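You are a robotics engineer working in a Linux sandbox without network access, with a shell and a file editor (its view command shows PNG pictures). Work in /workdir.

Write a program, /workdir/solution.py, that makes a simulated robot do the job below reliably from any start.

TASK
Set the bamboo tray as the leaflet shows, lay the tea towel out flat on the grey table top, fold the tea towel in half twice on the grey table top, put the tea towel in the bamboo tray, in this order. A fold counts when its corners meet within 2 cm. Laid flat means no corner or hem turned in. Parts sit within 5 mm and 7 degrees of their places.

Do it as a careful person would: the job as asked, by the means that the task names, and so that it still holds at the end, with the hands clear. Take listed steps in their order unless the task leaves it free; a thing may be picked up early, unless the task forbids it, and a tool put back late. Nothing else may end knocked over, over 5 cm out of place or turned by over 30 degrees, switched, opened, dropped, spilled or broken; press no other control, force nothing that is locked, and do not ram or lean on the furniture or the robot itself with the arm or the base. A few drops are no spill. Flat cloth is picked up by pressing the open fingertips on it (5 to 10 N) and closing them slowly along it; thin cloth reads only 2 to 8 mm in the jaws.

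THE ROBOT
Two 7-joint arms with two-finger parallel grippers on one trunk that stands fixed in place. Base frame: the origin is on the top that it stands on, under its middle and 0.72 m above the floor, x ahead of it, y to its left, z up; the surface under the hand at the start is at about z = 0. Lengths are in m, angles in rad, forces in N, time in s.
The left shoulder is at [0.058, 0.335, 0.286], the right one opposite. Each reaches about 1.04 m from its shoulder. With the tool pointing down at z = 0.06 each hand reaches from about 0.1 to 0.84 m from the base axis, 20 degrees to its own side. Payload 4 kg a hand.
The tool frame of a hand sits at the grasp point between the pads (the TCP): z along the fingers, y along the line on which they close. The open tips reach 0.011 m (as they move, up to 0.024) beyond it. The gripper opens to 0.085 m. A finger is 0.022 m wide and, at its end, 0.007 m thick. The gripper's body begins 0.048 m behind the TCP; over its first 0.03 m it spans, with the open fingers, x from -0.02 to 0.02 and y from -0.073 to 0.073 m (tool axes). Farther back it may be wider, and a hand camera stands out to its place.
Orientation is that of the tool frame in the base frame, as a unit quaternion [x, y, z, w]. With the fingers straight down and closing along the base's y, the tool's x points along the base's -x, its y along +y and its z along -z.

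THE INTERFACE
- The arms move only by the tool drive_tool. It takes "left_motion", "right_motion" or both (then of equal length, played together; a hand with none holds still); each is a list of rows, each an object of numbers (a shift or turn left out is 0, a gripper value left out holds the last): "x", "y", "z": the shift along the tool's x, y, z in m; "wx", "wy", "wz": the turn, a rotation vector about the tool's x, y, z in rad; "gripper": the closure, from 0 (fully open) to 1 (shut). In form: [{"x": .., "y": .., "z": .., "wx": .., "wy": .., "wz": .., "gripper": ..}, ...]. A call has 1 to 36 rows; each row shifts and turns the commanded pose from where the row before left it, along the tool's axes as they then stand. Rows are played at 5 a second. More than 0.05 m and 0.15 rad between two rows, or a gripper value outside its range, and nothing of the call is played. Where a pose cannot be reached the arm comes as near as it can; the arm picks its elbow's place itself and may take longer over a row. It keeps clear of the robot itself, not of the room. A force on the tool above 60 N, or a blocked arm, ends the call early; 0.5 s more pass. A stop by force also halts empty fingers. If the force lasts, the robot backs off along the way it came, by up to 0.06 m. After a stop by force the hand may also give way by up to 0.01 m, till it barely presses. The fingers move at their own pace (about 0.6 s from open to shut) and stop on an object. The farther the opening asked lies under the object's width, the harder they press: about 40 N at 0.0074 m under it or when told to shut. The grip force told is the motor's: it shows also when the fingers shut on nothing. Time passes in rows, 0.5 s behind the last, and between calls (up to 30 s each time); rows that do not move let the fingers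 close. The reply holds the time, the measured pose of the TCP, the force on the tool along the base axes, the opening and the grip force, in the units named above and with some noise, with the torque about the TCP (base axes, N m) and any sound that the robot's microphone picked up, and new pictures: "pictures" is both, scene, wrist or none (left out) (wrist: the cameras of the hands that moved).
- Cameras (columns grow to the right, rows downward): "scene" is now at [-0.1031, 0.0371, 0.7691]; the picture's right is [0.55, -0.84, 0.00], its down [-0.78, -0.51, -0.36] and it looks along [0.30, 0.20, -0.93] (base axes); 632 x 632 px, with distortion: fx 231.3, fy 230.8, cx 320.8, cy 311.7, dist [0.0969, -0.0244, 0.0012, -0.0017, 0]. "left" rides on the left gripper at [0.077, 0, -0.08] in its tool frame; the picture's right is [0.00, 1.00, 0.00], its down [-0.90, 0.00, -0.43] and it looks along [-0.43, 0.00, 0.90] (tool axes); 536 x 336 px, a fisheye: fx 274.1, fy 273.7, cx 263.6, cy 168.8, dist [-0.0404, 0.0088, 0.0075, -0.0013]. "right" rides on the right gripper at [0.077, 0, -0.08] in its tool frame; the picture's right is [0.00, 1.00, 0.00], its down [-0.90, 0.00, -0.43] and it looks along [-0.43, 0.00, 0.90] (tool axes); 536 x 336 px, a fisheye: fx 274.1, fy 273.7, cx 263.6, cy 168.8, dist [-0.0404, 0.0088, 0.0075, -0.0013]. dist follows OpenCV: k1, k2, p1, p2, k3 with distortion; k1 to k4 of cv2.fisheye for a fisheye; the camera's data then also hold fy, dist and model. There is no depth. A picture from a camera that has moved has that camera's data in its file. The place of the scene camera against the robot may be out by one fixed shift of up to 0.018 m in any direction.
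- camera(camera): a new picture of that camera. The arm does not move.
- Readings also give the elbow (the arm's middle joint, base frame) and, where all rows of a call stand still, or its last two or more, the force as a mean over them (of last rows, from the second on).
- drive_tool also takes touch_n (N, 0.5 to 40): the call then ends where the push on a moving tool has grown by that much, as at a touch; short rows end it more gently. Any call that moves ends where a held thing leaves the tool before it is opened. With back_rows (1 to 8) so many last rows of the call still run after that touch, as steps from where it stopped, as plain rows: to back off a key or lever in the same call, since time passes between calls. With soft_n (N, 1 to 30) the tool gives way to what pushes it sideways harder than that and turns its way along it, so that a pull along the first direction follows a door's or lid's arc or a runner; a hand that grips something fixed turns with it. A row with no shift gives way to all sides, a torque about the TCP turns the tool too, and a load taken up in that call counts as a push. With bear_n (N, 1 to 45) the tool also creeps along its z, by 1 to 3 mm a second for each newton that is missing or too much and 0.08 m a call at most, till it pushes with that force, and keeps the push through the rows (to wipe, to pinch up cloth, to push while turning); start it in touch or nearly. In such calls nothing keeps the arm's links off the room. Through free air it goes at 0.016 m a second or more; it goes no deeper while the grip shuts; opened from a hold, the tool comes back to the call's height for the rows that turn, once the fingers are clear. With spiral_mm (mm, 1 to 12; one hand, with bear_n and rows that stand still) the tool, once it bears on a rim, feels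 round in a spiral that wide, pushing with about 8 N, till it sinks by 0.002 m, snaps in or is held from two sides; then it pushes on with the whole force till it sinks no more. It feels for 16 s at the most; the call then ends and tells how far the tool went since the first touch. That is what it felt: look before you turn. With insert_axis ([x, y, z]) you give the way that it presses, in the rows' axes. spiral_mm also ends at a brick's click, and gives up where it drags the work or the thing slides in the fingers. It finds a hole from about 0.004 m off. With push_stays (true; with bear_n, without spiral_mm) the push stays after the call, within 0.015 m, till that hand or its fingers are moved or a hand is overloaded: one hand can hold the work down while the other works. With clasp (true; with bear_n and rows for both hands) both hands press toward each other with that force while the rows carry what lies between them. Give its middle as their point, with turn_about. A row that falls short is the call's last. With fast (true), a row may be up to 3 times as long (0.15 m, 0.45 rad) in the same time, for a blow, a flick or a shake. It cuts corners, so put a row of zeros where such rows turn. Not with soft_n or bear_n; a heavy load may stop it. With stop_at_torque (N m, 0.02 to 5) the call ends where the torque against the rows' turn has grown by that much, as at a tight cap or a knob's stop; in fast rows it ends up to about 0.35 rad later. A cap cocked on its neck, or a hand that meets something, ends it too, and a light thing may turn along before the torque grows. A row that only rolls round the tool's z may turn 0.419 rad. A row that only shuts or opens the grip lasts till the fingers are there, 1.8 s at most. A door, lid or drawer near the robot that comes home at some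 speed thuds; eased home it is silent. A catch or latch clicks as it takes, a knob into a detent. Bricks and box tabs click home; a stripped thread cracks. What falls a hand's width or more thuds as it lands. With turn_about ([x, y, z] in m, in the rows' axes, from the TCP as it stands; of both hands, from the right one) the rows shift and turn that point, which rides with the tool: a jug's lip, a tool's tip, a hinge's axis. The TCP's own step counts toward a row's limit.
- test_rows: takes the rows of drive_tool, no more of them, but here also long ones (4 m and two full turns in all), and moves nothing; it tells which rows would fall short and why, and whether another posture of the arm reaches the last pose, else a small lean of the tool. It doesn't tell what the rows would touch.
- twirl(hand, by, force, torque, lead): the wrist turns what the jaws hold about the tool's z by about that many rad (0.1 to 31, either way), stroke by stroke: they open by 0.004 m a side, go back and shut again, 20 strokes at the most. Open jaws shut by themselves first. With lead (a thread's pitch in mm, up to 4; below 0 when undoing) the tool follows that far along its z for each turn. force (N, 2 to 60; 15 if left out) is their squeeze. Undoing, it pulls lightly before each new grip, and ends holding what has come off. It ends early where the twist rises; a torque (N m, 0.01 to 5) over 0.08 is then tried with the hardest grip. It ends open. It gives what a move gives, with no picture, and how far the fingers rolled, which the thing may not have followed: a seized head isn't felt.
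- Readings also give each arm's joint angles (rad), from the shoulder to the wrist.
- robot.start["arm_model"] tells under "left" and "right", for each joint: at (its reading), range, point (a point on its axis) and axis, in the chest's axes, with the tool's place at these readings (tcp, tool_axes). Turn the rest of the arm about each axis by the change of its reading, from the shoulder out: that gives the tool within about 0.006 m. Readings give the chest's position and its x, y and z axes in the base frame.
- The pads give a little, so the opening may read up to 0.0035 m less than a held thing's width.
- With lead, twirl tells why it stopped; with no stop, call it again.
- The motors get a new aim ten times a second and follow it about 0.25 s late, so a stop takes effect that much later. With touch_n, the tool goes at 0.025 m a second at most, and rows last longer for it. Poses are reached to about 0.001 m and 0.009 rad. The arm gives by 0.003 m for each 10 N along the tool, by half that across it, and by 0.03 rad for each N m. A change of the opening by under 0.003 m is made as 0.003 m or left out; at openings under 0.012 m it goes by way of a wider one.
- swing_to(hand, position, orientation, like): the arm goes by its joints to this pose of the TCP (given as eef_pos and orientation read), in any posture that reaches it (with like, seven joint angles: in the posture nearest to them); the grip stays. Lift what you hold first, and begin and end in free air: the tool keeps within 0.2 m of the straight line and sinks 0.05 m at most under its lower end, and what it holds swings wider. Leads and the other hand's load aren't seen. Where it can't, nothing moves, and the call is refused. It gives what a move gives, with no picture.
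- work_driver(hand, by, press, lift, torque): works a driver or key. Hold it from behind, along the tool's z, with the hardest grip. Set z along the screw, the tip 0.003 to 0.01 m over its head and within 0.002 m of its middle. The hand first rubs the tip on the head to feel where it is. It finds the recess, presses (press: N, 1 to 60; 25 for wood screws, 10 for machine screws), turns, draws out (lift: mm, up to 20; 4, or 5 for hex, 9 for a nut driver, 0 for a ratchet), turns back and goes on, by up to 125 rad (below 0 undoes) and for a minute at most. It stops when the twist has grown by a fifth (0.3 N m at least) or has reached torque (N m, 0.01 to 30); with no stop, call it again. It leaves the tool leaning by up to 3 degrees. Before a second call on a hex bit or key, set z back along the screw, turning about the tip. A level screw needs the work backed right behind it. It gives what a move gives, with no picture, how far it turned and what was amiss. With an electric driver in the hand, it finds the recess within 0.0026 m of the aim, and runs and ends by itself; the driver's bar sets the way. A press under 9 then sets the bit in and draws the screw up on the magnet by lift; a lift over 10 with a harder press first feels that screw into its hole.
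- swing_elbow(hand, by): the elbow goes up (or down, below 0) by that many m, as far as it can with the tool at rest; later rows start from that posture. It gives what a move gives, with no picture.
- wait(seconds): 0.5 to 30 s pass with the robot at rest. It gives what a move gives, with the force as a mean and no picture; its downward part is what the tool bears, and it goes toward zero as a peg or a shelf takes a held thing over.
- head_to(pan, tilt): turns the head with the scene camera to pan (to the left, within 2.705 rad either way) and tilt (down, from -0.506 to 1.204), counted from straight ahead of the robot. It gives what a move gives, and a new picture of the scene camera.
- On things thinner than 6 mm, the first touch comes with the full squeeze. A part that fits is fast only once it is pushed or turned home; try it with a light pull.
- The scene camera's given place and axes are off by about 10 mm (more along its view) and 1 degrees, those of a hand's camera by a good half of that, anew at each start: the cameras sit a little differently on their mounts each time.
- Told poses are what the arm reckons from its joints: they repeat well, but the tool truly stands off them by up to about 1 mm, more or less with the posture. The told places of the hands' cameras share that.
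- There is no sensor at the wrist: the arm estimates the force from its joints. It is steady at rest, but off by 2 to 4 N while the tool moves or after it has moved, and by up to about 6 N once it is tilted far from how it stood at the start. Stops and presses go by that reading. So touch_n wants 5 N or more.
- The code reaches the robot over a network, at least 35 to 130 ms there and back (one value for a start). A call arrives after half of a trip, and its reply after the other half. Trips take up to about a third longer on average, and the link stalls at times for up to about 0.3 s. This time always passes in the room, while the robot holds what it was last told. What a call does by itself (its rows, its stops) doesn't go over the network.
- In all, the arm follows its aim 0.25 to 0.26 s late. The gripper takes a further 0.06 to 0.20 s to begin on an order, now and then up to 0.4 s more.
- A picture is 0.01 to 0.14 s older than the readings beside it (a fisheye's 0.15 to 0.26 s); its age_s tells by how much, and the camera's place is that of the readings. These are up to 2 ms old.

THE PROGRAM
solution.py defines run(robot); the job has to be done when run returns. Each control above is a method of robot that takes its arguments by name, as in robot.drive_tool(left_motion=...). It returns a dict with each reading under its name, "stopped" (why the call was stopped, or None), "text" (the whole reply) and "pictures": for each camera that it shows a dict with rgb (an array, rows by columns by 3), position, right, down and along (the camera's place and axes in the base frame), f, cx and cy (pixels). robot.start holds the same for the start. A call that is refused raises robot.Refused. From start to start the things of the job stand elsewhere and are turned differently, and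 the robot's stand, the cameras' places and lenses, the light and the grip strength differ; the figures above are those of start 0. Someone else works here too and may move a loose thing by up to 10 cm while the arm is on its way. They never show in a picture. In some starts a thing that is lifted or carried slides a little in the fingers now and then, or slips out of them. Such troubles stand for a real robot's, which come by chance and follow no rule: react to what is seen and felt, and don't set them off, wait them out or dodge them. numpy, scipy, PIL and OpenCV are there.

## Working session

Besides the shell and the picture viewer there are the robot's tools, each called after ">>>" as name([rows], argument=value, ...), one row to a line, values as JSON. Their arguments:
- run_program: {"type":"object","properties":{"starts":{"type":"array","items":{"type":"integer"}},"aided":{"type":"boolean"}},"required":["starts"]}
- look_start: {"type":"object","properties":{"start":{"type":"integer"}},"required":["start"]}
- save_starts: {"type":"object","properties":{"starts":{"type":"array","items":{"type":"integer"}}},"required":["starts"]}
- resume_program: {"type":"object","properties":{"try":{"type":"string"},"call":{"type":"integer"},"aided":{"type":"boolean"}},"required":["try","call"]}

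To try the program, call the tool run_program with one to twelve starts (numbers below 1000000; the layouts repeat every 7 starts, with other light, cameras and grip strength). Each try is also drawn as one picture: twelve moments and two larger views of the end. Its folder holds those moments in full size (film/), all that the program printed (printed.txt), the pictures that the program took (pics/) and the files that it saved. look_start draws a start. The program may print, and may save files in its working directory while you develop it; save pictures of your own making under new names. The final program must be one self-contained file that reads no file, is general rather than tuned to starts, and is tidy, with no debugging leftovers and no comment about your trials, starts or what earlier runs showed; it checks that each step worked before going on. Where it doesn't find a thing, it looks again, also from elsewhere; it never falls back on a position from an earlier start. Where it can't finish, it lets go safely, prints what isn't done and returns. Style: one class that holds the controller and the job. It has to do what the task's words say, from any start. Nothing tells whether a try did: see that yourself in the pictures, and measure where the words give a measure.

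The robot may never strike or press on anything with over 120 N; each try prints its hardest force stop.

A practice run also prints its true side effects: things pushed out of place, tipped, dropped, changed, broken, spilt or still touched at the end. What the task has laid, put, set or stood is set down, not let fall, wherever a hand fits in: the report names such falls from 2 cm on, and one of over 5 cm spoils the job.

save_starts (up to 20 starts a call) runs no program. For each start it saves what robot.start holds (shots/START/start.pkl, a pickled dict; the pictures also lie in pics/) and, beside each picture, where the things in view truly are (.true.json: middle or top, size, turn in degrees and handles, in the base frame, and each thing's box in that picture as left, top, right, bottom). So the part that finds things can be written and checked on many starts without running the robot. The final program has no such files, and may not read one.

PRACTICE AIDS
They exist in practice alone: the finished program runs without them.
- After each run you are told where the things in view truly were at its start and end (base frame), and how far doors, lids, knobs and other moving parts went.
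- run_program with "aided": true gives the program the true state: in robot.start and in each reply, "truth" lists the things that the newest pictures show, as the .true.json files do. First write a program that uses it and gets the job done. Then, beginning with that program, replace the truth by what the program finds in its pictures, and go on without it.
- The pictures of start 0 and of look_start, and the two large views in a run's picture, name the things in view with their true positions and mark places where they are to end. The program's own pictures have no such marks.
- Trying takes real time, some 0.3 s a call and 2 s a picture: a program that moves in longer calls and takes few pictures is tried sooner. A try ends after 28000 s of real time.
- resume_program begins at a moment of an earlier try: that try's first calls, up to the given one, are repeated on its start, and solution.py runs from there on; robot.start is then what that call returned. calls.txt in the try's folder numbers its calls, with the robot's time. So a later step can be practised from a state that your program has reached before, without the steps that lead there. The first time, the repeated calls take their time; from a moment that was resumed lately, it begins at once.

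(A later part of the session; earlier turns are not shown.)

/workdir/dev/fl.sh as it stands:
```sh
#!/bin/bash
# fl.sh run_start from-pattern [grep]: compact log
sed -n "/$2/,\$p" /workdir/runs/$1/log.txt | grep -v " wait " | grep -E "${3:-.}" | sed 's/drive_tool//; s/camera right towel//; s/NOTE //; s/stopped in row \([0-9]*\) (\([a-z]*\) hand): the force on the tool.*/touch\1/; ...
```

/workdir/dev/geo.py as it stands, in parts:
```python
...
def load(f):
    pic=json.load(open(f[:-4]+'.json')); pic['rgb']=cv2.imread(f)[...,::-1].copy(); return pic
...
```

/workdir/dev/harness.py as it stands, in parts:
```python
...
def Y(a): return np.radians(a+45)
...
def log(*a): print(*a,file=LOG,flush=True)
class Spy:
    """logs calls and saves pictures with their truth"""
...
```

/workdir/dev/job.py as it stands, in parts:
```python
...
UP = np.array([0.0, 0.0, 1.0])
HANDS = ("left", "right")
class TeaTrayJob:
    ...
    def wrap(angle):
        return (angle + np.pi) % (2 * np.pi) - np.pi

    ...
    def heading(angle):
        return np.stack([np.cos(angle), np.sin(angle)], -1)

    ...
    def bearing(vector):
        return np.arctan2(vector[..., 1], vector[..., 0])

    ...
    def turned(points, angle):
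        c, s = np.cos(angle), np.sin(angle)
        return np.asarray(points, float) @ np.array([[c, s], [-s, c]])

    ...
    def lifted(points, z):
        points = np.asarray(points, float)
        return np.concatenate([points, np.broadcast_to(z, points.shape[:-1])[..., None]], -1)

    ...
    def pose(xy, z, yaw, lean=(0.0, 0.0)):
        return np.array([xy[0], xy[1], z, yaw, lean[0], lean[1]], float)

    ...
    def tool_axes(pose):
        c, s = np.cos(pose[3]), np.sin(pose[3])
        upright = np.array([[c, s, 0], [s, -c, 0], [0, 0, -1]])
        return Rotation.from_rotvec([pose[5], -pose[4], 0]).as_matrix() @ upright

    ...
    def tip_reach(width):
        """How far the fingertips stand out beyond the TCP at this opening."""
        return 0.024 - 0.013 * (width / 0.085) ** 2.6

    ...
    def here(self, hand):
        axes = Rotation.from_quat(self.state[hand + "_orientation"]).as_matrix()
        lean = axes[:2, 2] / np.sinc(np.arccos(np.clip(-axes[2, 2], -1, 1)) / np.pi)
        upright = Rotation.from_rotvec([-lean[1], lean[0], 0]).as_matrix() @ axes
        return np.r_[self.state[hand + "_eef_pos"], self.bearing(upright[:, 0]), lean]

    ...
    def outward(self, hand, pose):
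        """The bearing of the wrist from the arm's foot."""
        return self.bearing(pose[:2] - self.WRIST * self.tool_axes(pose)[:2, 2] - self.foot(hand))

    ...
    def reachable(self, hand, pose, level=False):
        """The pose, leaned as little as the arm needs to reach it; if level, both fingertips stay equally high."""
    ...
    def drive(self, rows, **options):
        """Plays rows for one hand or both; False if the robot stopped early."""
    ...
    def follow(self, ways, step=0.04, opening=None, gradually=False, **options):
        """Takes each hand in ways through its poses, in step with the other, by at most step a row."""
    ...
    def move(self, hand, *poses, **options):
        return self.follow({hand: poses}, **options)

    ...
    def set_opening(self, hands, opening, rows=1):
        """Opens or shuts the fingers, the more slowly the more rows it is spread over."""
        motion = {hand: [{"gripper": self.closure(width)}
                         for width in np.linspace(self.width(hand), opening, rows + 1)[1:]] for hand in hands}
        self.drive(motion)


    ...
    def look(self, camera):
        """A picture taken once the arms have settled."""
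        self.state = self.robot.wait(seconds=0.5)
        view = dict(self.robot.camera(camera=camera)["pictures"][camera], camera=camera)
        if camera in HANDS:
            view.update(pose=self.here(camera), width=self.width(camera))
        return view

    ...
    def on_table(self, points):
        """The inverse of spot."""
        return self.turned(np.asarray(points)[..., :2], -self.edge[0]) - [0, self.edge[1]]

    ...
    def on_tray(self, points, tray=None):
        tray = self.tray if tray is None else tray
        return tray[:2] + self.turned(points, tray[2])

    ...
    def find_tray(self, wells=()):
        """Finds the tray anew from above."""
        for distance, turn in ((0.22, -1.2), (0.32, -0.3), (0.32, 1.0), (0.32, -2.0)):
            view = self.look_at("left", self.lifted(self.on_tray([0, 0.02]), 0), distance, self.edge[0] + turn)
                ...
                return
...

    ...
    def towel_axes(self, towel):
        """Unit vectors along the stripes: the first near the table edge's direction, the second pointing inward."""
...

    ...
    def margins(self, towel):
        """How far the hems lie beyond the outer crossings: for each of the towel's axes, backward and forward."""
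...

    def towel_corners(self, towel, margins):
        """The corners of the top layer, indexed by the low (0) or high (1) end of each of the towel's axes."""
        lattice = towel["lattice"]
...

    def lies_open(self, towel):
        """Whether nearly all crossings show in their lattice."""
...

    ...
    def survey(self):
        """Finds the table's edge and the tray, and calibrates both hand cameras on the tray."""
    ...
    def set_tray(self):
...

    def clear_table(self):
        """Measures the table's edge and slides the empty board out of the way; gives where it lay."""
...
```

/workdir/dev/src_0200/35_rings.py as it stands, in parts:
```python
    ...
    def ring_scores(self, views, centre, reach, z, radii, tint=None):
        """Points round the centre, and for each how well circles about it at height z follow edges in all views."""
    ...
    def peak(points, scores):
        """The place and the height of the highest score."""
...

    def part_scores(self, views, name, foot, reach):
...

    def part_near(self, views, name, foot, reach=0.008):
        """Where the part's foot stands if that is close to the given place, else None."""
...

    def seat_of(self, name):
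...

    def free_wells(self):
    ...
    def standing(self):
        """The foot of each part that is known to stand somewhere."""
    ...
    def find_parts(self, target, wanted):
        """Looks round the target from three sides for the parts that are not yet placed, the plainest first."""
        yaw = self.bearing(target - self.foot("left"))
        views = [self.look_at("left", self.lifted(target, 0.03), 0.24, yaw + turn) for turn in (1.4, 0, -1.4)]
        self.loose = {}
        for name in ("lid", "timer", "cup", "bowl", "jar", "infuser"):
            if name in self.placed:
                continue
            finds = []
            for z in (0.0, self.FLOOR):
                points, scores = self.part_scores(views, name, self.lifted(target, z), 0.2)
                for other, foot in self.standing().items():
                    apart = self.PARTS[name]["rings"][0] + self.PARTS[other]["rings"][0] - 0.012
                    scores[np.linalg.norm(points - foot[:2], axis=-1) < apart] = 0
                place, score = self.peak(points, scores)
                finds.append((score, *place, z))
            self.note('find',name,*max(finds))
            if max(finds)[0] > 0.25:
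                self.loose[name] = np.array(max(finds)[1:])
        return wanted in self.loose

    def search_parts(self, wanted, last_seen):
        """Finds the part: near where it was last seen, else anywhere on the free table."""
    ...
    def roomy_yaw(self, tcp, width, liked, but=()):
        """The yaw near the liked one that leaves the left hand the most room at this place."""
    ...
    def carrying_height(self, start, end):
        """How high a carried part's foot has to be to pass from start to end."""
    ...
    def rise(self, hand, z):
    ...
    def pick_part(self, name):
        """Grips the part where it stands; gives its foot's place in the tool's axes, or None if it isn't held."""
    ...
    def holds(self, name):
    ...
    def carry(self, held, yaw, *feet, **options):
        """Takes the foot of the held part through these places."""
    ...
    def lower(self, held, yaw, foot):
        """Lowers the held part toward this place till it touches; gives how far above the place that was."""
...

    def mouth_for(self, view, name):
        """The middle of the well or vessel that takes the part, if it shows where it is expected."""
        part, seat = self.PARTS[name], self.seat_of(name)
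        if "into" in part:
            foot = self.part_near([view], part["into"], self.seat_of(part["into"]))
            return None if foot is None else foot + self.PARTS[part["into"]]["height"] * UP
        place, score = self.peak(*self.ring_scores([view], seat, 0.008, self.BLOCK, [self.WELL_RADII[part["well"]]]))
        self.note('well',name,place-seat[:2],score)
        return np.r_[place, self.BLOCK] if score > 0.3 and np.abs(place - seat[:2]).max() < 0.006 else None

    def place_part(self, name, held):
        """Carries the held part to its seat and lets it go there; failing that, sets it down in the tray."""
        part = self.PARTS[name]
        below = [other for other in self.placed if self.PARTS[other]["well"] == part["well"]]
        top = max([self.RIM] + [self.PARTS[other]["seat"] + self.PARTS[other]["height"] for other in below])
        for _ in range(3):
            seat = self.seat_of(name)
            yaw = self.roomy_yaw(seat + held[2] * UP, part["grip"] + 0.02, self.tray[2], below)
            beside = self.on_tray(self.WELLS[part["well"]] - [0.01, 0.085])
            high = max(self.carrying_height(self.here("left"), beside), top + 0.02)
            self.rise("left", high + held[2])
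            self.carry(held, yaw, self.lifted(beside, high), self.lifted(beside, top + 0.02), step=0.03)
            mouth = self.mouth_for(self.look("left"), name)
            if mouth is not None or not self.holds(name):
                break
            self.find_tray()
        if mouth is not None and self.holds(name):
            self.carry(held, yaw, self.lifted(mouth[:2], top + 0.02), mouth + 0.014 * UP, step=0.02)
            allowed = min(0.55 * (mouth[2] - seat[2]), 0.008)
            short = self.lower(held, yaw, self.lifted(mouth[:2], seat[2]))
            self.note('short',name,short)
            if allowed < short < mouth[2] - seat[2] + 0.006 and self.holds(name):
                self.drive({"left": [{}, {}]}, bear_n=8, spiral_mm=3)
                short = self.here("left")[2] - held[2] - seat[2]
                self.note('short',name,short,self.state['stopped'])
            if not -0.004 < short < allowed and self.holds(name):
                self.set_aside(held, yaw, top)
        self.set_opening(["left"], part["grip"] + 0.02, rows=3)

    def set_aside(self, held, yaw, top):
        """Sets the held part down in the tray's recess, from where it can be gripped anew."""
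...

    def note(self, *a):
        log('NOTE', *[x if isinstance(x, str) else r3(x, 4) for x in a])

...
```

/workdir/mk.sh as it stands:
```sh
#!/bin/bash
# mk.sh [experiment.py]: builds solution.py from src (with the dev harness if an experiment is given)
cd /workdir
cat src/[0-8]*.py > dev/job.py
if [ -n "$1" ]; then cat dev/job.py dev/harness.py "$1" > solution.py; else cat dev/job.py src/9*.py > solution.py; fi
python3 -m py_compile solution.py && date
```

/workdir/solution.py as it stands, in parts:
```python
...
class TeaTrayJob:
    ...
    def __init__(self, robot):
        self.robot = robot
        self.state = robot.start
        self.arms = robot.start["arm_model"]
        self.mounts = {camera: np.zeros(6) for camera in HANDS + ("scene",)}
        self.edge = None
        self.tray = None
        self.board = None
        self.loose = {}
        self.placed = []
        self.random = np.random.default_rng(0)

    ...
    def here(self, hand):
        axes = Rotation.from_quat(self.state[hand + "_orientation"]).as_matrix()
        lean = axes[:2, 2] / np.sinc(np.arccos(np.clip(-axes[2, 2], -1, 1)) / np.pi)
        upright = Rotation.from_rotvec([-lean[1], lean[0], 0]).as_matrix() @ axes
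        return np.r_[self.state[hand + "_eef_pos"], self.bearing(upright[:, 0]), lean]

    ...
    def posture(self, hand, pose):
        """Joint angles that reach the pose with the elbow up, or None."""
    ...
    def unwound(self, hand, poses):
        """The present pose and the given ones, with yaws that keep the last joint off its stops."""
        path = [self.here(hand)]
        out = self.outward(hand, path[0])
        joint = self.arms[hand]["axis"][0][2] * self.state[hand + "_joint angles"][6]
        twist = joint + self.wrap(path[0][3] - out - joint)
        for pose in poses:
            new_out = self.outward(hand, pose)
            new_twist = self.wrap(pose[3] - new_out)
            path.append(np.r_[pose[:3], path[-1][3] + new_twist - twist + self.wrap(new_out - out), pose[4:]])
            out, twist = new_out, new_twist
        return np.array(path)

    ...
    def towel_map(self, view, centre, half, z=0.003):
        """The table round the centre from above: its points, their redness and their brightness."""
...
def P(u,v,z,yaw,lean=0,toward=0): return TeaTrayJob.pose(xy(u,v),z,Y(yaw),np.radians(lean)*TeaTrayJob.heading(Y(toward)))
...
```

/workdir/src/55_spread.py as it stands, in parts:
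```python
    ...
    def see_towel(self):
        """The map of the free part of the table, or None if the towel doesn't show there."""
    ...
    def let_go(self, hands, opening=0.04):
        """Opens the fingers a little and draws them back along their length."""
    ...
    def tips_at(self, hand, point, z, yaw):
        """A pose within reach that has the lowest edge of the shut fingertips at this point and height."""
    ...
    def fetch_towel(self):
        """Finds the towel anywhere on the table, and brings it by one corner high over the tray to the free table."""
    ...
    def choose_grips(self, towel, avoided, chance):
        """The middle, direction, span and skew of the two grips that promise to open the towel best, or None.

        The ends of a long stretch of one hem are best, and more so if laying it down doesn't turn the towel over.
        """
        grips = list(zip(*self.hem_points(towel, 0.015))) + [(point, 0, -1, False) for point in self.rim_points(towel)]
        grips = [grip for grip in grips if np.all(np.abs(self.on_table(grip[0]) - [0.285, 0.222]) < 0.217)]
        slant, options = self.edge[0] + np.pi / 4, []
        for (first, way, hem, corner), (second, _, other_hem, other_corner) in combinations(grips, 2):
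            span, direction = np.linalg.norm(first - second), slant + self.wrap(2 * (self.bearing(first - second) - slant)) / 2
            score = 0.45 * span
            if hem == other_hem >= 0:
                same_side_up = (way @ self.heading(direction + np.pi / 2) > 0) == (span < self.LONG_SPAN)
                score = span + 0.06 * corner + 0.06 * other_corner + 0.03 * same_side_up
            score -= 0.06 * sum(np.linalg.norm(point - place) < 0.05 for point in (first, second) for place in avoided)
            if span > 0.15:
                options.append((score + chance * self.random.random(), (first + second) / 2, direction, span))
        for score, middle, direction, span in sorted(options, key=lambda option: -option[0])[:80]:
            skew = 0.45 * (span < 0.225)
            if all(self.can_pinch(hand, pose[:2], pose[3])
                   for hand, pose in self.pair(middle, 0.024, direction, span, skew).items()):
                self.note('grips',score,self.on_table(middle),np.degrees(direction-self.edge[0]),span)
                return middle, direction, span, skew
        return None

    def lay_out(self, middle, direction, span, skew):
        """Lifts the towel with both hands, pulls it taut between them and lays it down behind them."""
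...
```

```bash
cd /workdir && W=200 dev/fl.sh 050_start21 '^58 ' | grep -v "^find" | head -14; cat > dev/pt.py <<'E'
# pt.py run name [from to]: true place of a part (and the tray) in each picture
import sys,glob,pickle,numpy as np
last=None
for f in sorted(glob.glob(f'/workdir/runs/{sys.argv[1]}/p*.pkl')):
    n=int(f.split('/')[-1][1:5])
    if len(sys.argv)>3 and not int(sys.argv[3])<=n<=int(sys.argv[4]): continue
    T=[t for t in pickle.load(open(f,'rb'))['truth'] if any(k in t['name'] for k in sys.argv[2].split(','))]
    s=' | '.join(' '.join(f"{k}={v}" for k,v in t.items() if k not in('box','boxes','size','name')) for t in T)
    if s!=last and s: print(n,s[:260])
    last=s
E
python3 dev/pt.py 050_start21 cup 50 200; python3 dev/pt.py 050_start22 cup,lid 70 130
```

```text
58  t91/100 {touch_n: 7} l[.3769 -.2128 .0577] w.0793 F[.0 1.6 1.2] 
59  t93/102  l[.377 -.2126 .0577] w.0555 F[.1 1.9 1.4] 
60  t94/103  l[.3777 -.2128 .0964] w.0555 F[.2 1.8 -.8] 
61  t95/104  l[.4909 -.149 .0957] w.0 F[.3 .3 .3] stopped in row 5 (left hand): the held thing left the tool; the commanded pose is now the measured one
63 camera left
well cup [.0003 -.0004] .5016
64  t98/107  l[.4908 -.1488 .0956] w.0747 F[.2 .6 .2] 
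65  t100/108  l[.491 -.1488 .1352] w.0747 F[.7 1.5 .7] 
66  t101/108  l[.53 -.0406 .1351] w.0848 F[-.1 2.5 1.5] 
68 camera left
69  t104/111  l[.6368 -.1433 .22] w.0848 F[-.2 .3 .4] 
71 camera left
near cup [.0061 .0077] .1151
72  t107/114  l[.5433 -.0293 .1348] w.0848 F[.5 2.7 1.1] 
52 centre=[0.418, 0.117, 0.037] yaw=32.0 tilt=0 foot_top_z=[0.006, 0.068]
63 centre=[0.437, 0.179, 0.035] yaw=37.0 tilt=10 foot_top_z=[-0.001, 0.071]
98 centre=[0.462, 0.282, 0.074] yaw=65.0 tilt=10 foot_top_z=[0.037, 0.11]
106 centre=[0.411, 0.349, 0.042] yaw=64.0 tilt=15 foot_top_z=[0.003, 0.081]
136 centre=[0.462, 0.279, 0.082] yaw=93.0 tilt=15 foot_top_z=[0.041, 0.122]
143 centre=[0.408, 0.348, 0.043] yaw=94.0 tilt=16 foot_top_z=[0.002, 0.084]
174 centre=[0.407, 0.348, 0.043] yaw=96.0 tilt=17 foot_top_z=[0.002, 0.084]
70 centre=[0.414, 0.354, 0.037] yaw=69.0 tilt=0 foot_top_z=[0.006, 0.068] | centre=[0.396, 0.014, 0.021] yaw=40.0 tilt=0 foot_top_z=[0.006, 0.035]
91 centre=[0.414, 0.353, 0.037] yaw=69.0 tilt=0 foot_top_z=[0.006, 0.068] | centre=[0.396, 0.014, 0.021] yaw=40.0 tilt=0 foot_top_z=[0.006, 0.035]
105 centre=[0.414, 0.353, 0.037] yaw=69.0 tilt=0 foot_top_z=[0.006, 0.068] | centre=[0.467, 0.285, 0.113] yaw=69.0 tilt=0 foot_top_z=[0.098, 0.127]
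112 centre=[0.414, 0.354, 0.037] yaw=69.0 tilt=0 foot_top_z=[0.006, 0.068] | centre=[0.417, 0.353, 0.086] yaw=69.0 tilt=0 foot_top_z=[0.071, 0.1]
```

```bash
cd /workdir && python3 - <<'E'
s=open('src/35_rings.py').read()
a=s.index('    def mouth_for'); b=s.index('    def note(')
s=s[:a]+'''    def mouth_for(self, view, name):
        """Where the part is to enter its well or vessel, if that shows where it is expected."""
        part, seat = self.PARTS[name], self.seat_of(name)
        if "into" in part:
            foot = self.part_near([view], part["into"], self.seat_of(part["into"]))
            if foot is None:
                return None
            return np.r_[foot[:2] + np.clip(seat - foot, -0.001, 0.001)[:2], foot[2] + self.PARTS[part["into"]]["height"]]
        place, score = self.peak(*self.ring_scores([view], seat, 0.008, self.BLOCK, [self.WELL_RADII[part["well"]]]))
        self.note('well',name,place-seat[:2],score)
        return np.r_[place, self.BLOCK] if score > 0.3 and np.abs(place - seat[:2]).max() < 0.006 else None

    def place_part(self, name, held):
        """Carries the held part to its seat and lets it go there; False if it was lost or would not go in."""
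        part = self.PARTS[name]
        below = [other for other in self.placed if self.PARTS[other]["well"] == part["well"]]
        top = max([self.RIM] + [self.PARTS[other]["seat"] + self.PARTS[other]["height"] for other in below])
        for _ in range(3):
            seat = self.seat_of(name)
            yaw = self.roomy_yaw(seat + held[2] * UP, part["grip"] + 0.02, self.tray[2], below)
            beside = self.on_tray(self.WELLS[part["well"]] - [0.01, 0.085])
            high = max(self.carrying_height(self.here("left"), beside), top + 0.02)
            self.rise("left", high + held[2])
            self.carry(held, yaw, self.lifted(beside, high), self.lifted(beside, top + 0.02), step=0.03)
            if not self.holds(name):
                return False
            mouth = self.mouth_for(self.look("left"), name)
            if mouth is not None:
                break
            self.find_tray()
        else:
            return False
        self.carry(held, yaw, self.lifted(mouth[:2], top + 0.02), mouth + 0.014 * UP, step=0.02)
        if not self.holds(name):
            return False
        allowed = min(0.55 * (mouth[2] - seat[2]), 0.008)
        short = self.lower(held, yaw, self.lifted(mouth[:2], seat[2]))
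        self.note('short',name,short)
        if allowed < short < mouth[2] - seat[2] + 0.006 and self.holds(name):
            self.drive({"left": [{}, {}]}, bear_n=8, spiral_mm=3)
            short = self.here("left")[2] - held[2] - seat[2]
            self.note('short',name,short,self.state['stopped'] or '')
        if not (-0.004 < short < allowed and self.holds(name)):
            return False
        self.set_opening(["left"], part["grip"] + 0.02, rows=3)
        return True

    def set_aside(self, name, held):
        """Stands the held part on the flat floor of the tray's recess, where it can be gripped anew."""
        yaw, spot = self.here("left")[3], self.lifted(self.on_tray(self.RECESS), self.FLOOR)
        high = self.carrying_height(self.here("left"), spot)
        self.rise("left", high + held[2])
        self.carry(held, yaw, self.lifted(spot[:2], high), spot + 0.02 * UP, step=0.03)
        if self.holds(name):
            self.lower(held, yaw, spot - 0.006 * UP)
        self.set_opening(["left"], self.PARTS[name]["grip"] + 0.02, rows=3)

    def is_seated(self, name):
        """Looks at the part from close above, and at the tray from afar; a part beside its seat counts as loose."""
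        part, seat, yaw = self.PARTS[name], self.seat_of(name), self.here("left")[3]
        high = max(0.135, seat[2] + part["height"] + 0.06)
        self.rise("left", high)
        for turn in (0, 1.5):
            facing = yaw - turn * np.sign(self.wrap(yaw - self.outward("left", self.here("left"))))
            self.move("left", self.pose(seat[:2] - 0.012 * self.heading(facing), high, facing), opening=0.085)
            view = self.look("left")
            self.find_tray([well for well in self.free_wells() if well != part["well"]])
            seat = self.seat_of(name)
            foot = self.part_near([view], name, seat, 0.014)
            if foot is not None:
                self.loose[name] = foot
                if np.linalg.norm(foot - seat) < 0.0045:
                    return True
        return False

    def set_part(self, name):
        """Sets the part in its place; one that has once gone astray may lean, and is first stood on a flat floor."""
        last_seen, astray = self.spot(0.3, 0.14), False
        for _ in range(8):
            if name not in self.loose:
                self.rise("left", 0.18)
                self.search_parts(name, last_seen)
            last_seen = self.loose[name]
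            held = self.pick_part(name)
            if held is None:
                continue
            may_lean = astray and np.linalg.norm(last_seen[:2] - self.on_tray(self.RECESS)) > 0.04
            if not may_lean and self.place_part(name, held):
                if self.is_seated(name):
                    self.placed.append(name)
                    del self.loose[name]
                    return
                last_seen = self.seat_of(name)
            else:
                if self.holds(name):
                    self.set_aside(name, held)
                last_seen = self.here("left")
                self.rise("left", 0.18)
                self.set_opening(["left"], 0.085)
            astray = True
        raise RuntimeError(f"the {name} could not be set in its place")

'''+s[b:]
s=s.replace('''            for z in (0.0, self.FLOOR):
                points, scores = self.part_scores(views, name, self.lifted(target, z), 0.2)
                for other, foot in self.standing().items():
                    apart = self.PARTS[name]["rings"][0] + self.PARTS[other]["rings"][0] - 0.012
                    scores[np.linalg.norm(points - foot[:2], axis=-1) < apart] = 0
''','''            for z in (0.0, self.FLOOR):
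                points, scores = self.part_scores(views, name, self.lifted(target, z), 0.2)
                for other, foot in self.standing().items():
                    apart = self.PARTS[name]["rings"][0] + self.PARTS[other]["rings"][0] - 0.012
                    scores[np.linalg.norm(points - foot[:2], axis=-1) < apart] = 0
''')
open('src/35_rings.py','w').write(s)
s=open('src/55_spread.py').read()
s=s.replace("score = span + 0.06 * corner + 0.06 * other_corner + 0.03 * same_side_up","score = span + 0.06 * corner + 0.06 * other_corner - 0.1 * same_side_up")
open('src/55_spread.py','w').write(s)
E
cat > dev/c1.py <<'E'
def dogs(j,t):
    c=np.array(j.robot.truth['tea towel']['own_corners']); I=j.towel_corners(t,j.margins(t)).reshape(4,2); ax=j.towel_axes(t); out={}
    for i,s in zip(I,np.array([[-1,-1],[-1,1],[1,-1],[1,1]])):
        k=np.linalg.norm(c[:,:2]-i,axis=1).argmin(); d=s@ax/2**.5
        out[int(k)]=dict(c=i,d=d,tip=(i-c[k,:2])@d,side=(i-c[k,:2])@j.turned(d,np.pi/2),z=c[k,2],far=s[1]>0)
    return out
def dtxt(D): return ' '.join(f"{k}:{D[k]['tip']*1e3:.0f}/{D[k]['side']*1e3:.0f}/z{D[k]['z']*1e3:.0f}" for k in sorted(D) if k%2 or abs(D[k]['tip'])>0.012)
def best_yaw(j,h,p,d):
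    out=j.bearing(p-j.foot(h)); return out+j.wrap(2*(j.bearing(d)+np.pi/2-out))/2
def spread_cure(j,g,rise):
    h='right'; c,d,tip=g['c'],g['d'],g['tip']; w0=np.clip(0.08-tip,0.015,0.045); A=c-(tip+0.0185+w0)*d; yaw=best_yaw(j,h,A,d)
    base=j.reachable(h,j.pose(A+0.03*d,0.02,yaw),level=True)[4:]
    def at(w,r,z=0.0):
        phi=np.arcsin(r/w); p=j.pose(A,0,yaw,base+phi*d); ax=j.tool_axes(p); y=ax[:,1]*np.sign(ax[:2,1]@d)
        p[:3]=j.lifted(A,z)+(w/2+0.0035)*y-j.tip_reach(w)*ax[:,2]; return p
    r0=0.001 if rise else 0
    j.rise(h,0.1); j.move(h,j.reachable(h,at(w0,r0,0.1)),at(w0,r0,0.014),opening=w0); j.move(h,at(w0,r0,0.002),step=0.004,touch_n=5); j.drive({h:[{}]*4},bear_n=6)
    z=j.here(h)[2]-at(w0,r0)[2]
    for w,r in ([(w0+0.015,0.001),(w0+0.019,0.012),(0.076,0.007),(0.085,0)] if rise else [(0.085,0)]):
        j.move(h,at(w,r,z),step=0.003,opening=w,gradually=True,bear_n=6)
    j.rise(h,0.07)
def stroke_cure(j,g,rise):
    c,d,tip=g['c'],g['d'],g['tip']; h,o=('left','right') if g['far'] else ('right','left'); A=c-(tip+0.12)*d
    yaw={'left':Y(-90+35),'right':Y(90+35)}; y=best_yaw(j,h,c,d)
    yo=j.bearing(-d); yo=yo if abs(j.wrap(yo-j.bearing(A-j.foot(o))))<2.3 else yo+np.pi/2*np.sign(j.wrap(j.bearing(A-j.foot(o))-yo))
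    at=lambda s,z:j.tips_at(h,c-(s+0.007)*d,z,y)
    j.follow({o:[j.tips_at(o,A,0.15,yo),j.tips_at(o,A,0.012,yo)],h:[at(tip+0.012,0.15),at(tip+0.012,0.02)]},opening=0)
    j.move(o,j.tips_at(o,A,0.003,yo),step=0.004,touch_n=5); j.drive({o:[{}]*5},bear_n=12,push_stays=True)
    way=[(tip+0.012,0.003),(tip-0.008,0.003),(tip-0.012,0.015),(tip/2-0.01,0.008),(0.002,0.006)] if rise else [(tip+0.012,0.003),(0.002,0.003)]
    j.move(h,*[at(*p) for p in way],step=0.003); j.drive({h:[{}]*5},bear_n=8); j.rise(h,0.08); j.rise(o,0.08)
def pinch_cure(j,g):
    h='right'; c,d,tip=g['c'],g['d'],g['tip']; p=c-0.75*tip*d; yaw=best_yaw(j,h,p,d); w=tip/2+0.024
    at=lambda p,z:j.reachable(h,j.pose(p,z,yaw),level=True)
    j.rise(h,0.1); j.move(h,at(p,0.1),at(p,0.045),opening=w); j.move(h,at(p,0.0035+j.tip_reach(w)),step=0.005); j.move(h,at(p,0.0275),step=0.0003,opening=0,gradually=True)
    j.set_opening([h],0.03,rows=3); e=c+(0.0185-0.25*tip-0.006)*d; j.move(h,at(p+0.012*d,0.0275),at(p+0.022*d,0.033),at(e,0.033),step=0.005); j.drive({h:[{}]*6},bear_n=8); j.rise(h,0.07)
CURES=[lambda j,g:spread_cure(j,g,0),lambda j,g:spread_cure(j,g,1),lambda j,g:stroke_cure(j,g,0),lambda j,g:stroke_cure(j,g,1),pinch_cure]
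def run(robot):
    r=Spy(robot); j=r.job=TeaTrayJob(r); rng=np.random.default_rng(int(time.time()*1e6)%2**31); j.survey()
    try: j.set_tray()
    except RuntimeError as e: log('NOTE X tray',e); return
    j.clear_table(); r.towel=True; j.fetch_towel(); t0=j.state['time_s']; comb=j.comb_out; v=int(rng.integers(5)); avoided=[]
    while j.state['time_s']<t0+480:
        t=j.see_towel(); ok=t is not None and j.lies_open(t); c=np.array(r.truth['tea towel']['own_corners'])
        if ok:
            D=dogs(j,t); log('NOTE X open',r.n,dtxt(D))
            for k in (1,3):
                for _ in range(3):
                    if k not in D or D[k]['tip']<0.018 or D[k]['z']<0.004 or j.on_table(D[k]['c'])[1]<0.005 or not 0.12<j.on_table(D[k]['c'])[0]<0.46: break
                    v=(v+1)%5; g=D[k]; CURES[v](j,g); t=j.see_towel()
                    if t is None or not j.lies_open(t): log('NOTE X cure',v,'lost'); D={}; break
                    D=dogs(j,t); log('NOTE X cure',v,r.n,'far' if g['far'] else 'near',dtxt({k:g}),'->',dtxt({k:D[k]}) if k in D else '?')
        else: log('NOTE X shut',r.n)
        g=None if t is None else j.choose_grips(t,avoided,0.02)
        if g is None: j.fetch_towel(); continue
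        plain=ok and rng.random()<0.6; log('NOTE X lay','plain' if plain else 'comb')
        j.comb_out=(lambda hands,f:j.let_go(list(hands),0.025)) if plain else comb
        j.lay_out(*g); avoided=[j.here(h)[:2] for h in HANDS]
E
./mk.sh dev/c1.py
```

```text
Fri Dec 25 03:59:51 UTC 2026
```

```bash
cd /workdir && cat dev/off.py | head -24; cat > dev/fake.py <<'E'
# a robot that only follows its rows, for dry runs: from fake import *; r,j,S=dry('050_start27',311)
import pickle,glob,numpy as np,os,runpy
from scipy.spatial.transform import Rotation as Ro
class Fake:
    class Refused(Exception): pass
    def __init__(s,R,n):
        s.R=R; s.load(n); s.start=dict(s.d['state'],arm_model=pickle.load(open(f'/workdir/runs/{R}/start.pkl','rb'))['arm_model'],truth=s.d['truth']); s.st=dict(s.start); s.j=None; s.out=[]
    def load(s,n): s.d=pickle.load(open(glob.glob(f'/workdir/runs/{s.R}/p{n:04d}_*.pkl')[0],'rb'))
    def rep(s): s.st=dict(s.st,stopped=None,text='',pictures={},time_s=s.st['time_s']+1); return s.st
    def wait(s,**k): return s.rep()
    def camera(s,camera): return dict(s.rep(),pictures={camera:s.d['pic']},truth=s.d['truth'])
    def swing_to(s,hand,position,orientation,like): s.st[hand+'_eef_pos']=position; s.st[hand+'_orientation']=orientation; s.st[hand+'_joint angles']=like; return s.rep()
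    def drive_tool(s,**k):
        for h in('left','right'):
            if h+'_motion' not in k: continue
            p=np.array(s.st[h+'_eef_pos'],float); q=Ro.from_quat(s.st[h+'_orientation']); assert 1<=len(k[h+'_motion'])<=36
            for w in k[h+'_motion']:
                d=[w.get(a,0) for a in 'xyz']; t=[w.get('w'+a,0) for a in 'xyz']; assert np.linalg.norm(d)<=0.05 and np.linalg.norm(t)<=0.15 and np.isfinite(d+t).all()
                p=p+q.apply(d); q=q*Ro.from_rotvec(t)
                if 'gripper' in w: s.st[h+'_width']=max(0.003,0.085*(1-w['gripper']))
            s.st[h+'_eef_pos']=p.tolist(); s.st[h+'_orientation']=q.as_quat().tolist(); s.j.state=s.st; P=s.j.here(h); J=s.j.posture(h,P)
            if J is None: print('UNREACHABLE',h,np.round(np.r_[s.j.on_table(P),P[2:]],3))
            else: s.st[h+'_joint angles']=J.tolist()
        return s.rep()
def dry(R,n):
    os.makedirs('/tmp/dry',exist_ok=True); os.chdir('/tmp/dry'); S=runpy.run_path('/workdir/solution.py'); f=Fake(R,n); r=S['Spy'](f); j=r.job=f.j=S['TeaTrayJob'](r)
    S['restore'](j,f.d); return r,j,S
E
cat > /tmp/t.py <<'E'
import sys; sys.path.insert(0,'/workdir/dev')
from fake import *
r,j,S=dry('050_start27',311)
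t=j.see_towel() and j.towel_map(dict(r._r.d['pic'],camera='right',pose=j.here('right'),width=0.085),j.spot(0.31,0.2),0.34)
D=S['dogs'](j,t); print(S['dtxt'](D))
for k in D:
    for v in range(5):
        g=dict(D[k],tip=0.04); print(k,v,end='; '); S['CURES'][v](j,g); j.see_towel()
E
python3 /tmp/t.py
```

```text
import sys,glob,pickle,time,numpy as np,cv2
sys.path.insert(0,'/workdir/dev')
from job import *
from geo import uv,top
U=np.array([1,1])/2**.5; V=np.array([-1,1])/2**.5
def xy(u,v): return u*U+v*V
def r3(a,n=3): return np.round(np.asarray(a,float),n).tolist()
class Fake:
    def __init__(s,d): s.start=pickle.load(open(d+'/start.pkl','rb'))
def job(d): return TeaTrayJob(Fake(d))
def view(j,f):
    d=pickle.load(open(f,'rb')); v=dict(d['pic'],camera=d['cam'],truth={t['name']:t for t in d['truth'] or []},file=f)
    j.state=d['state']
    if d['cam'] in HANDS: v.update(pose=j.here(d['cam']),width=j.width(d['cam']))
    if isinstance(d.get('mount'),dict): v['mounts']=d['mount']
    return v
def mont(ims,cols,f='v/a.png'):
    ims=list(ims)
    while len(ims)%cols: ims.append(ims[0]*0)
    cv2.imwrite(f,np.vstack([np.hstack(ims[i:i+cols]) for i in range(0,len(ims),cols)]))
def bgr(a): return np.nan_to_num(a).clip(0,255).astype(np.uint8)[...,::-1].copy()
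def uvz(p): p=np.asarray(p,float); return np.concatenate([uv(p),p[...,2:3]],-1)
1:64/-4/z8 3:34/-16/z1
0 0; 0 1; 0 2; 0 3; 0 4; 3 0; 3 1; 3 2; 3 3; 3 4; 1 0; 1 1; 1 2; 1 3; 1 4; 2 0; 2 1; 2 2; 2 3; 2 4; 
```

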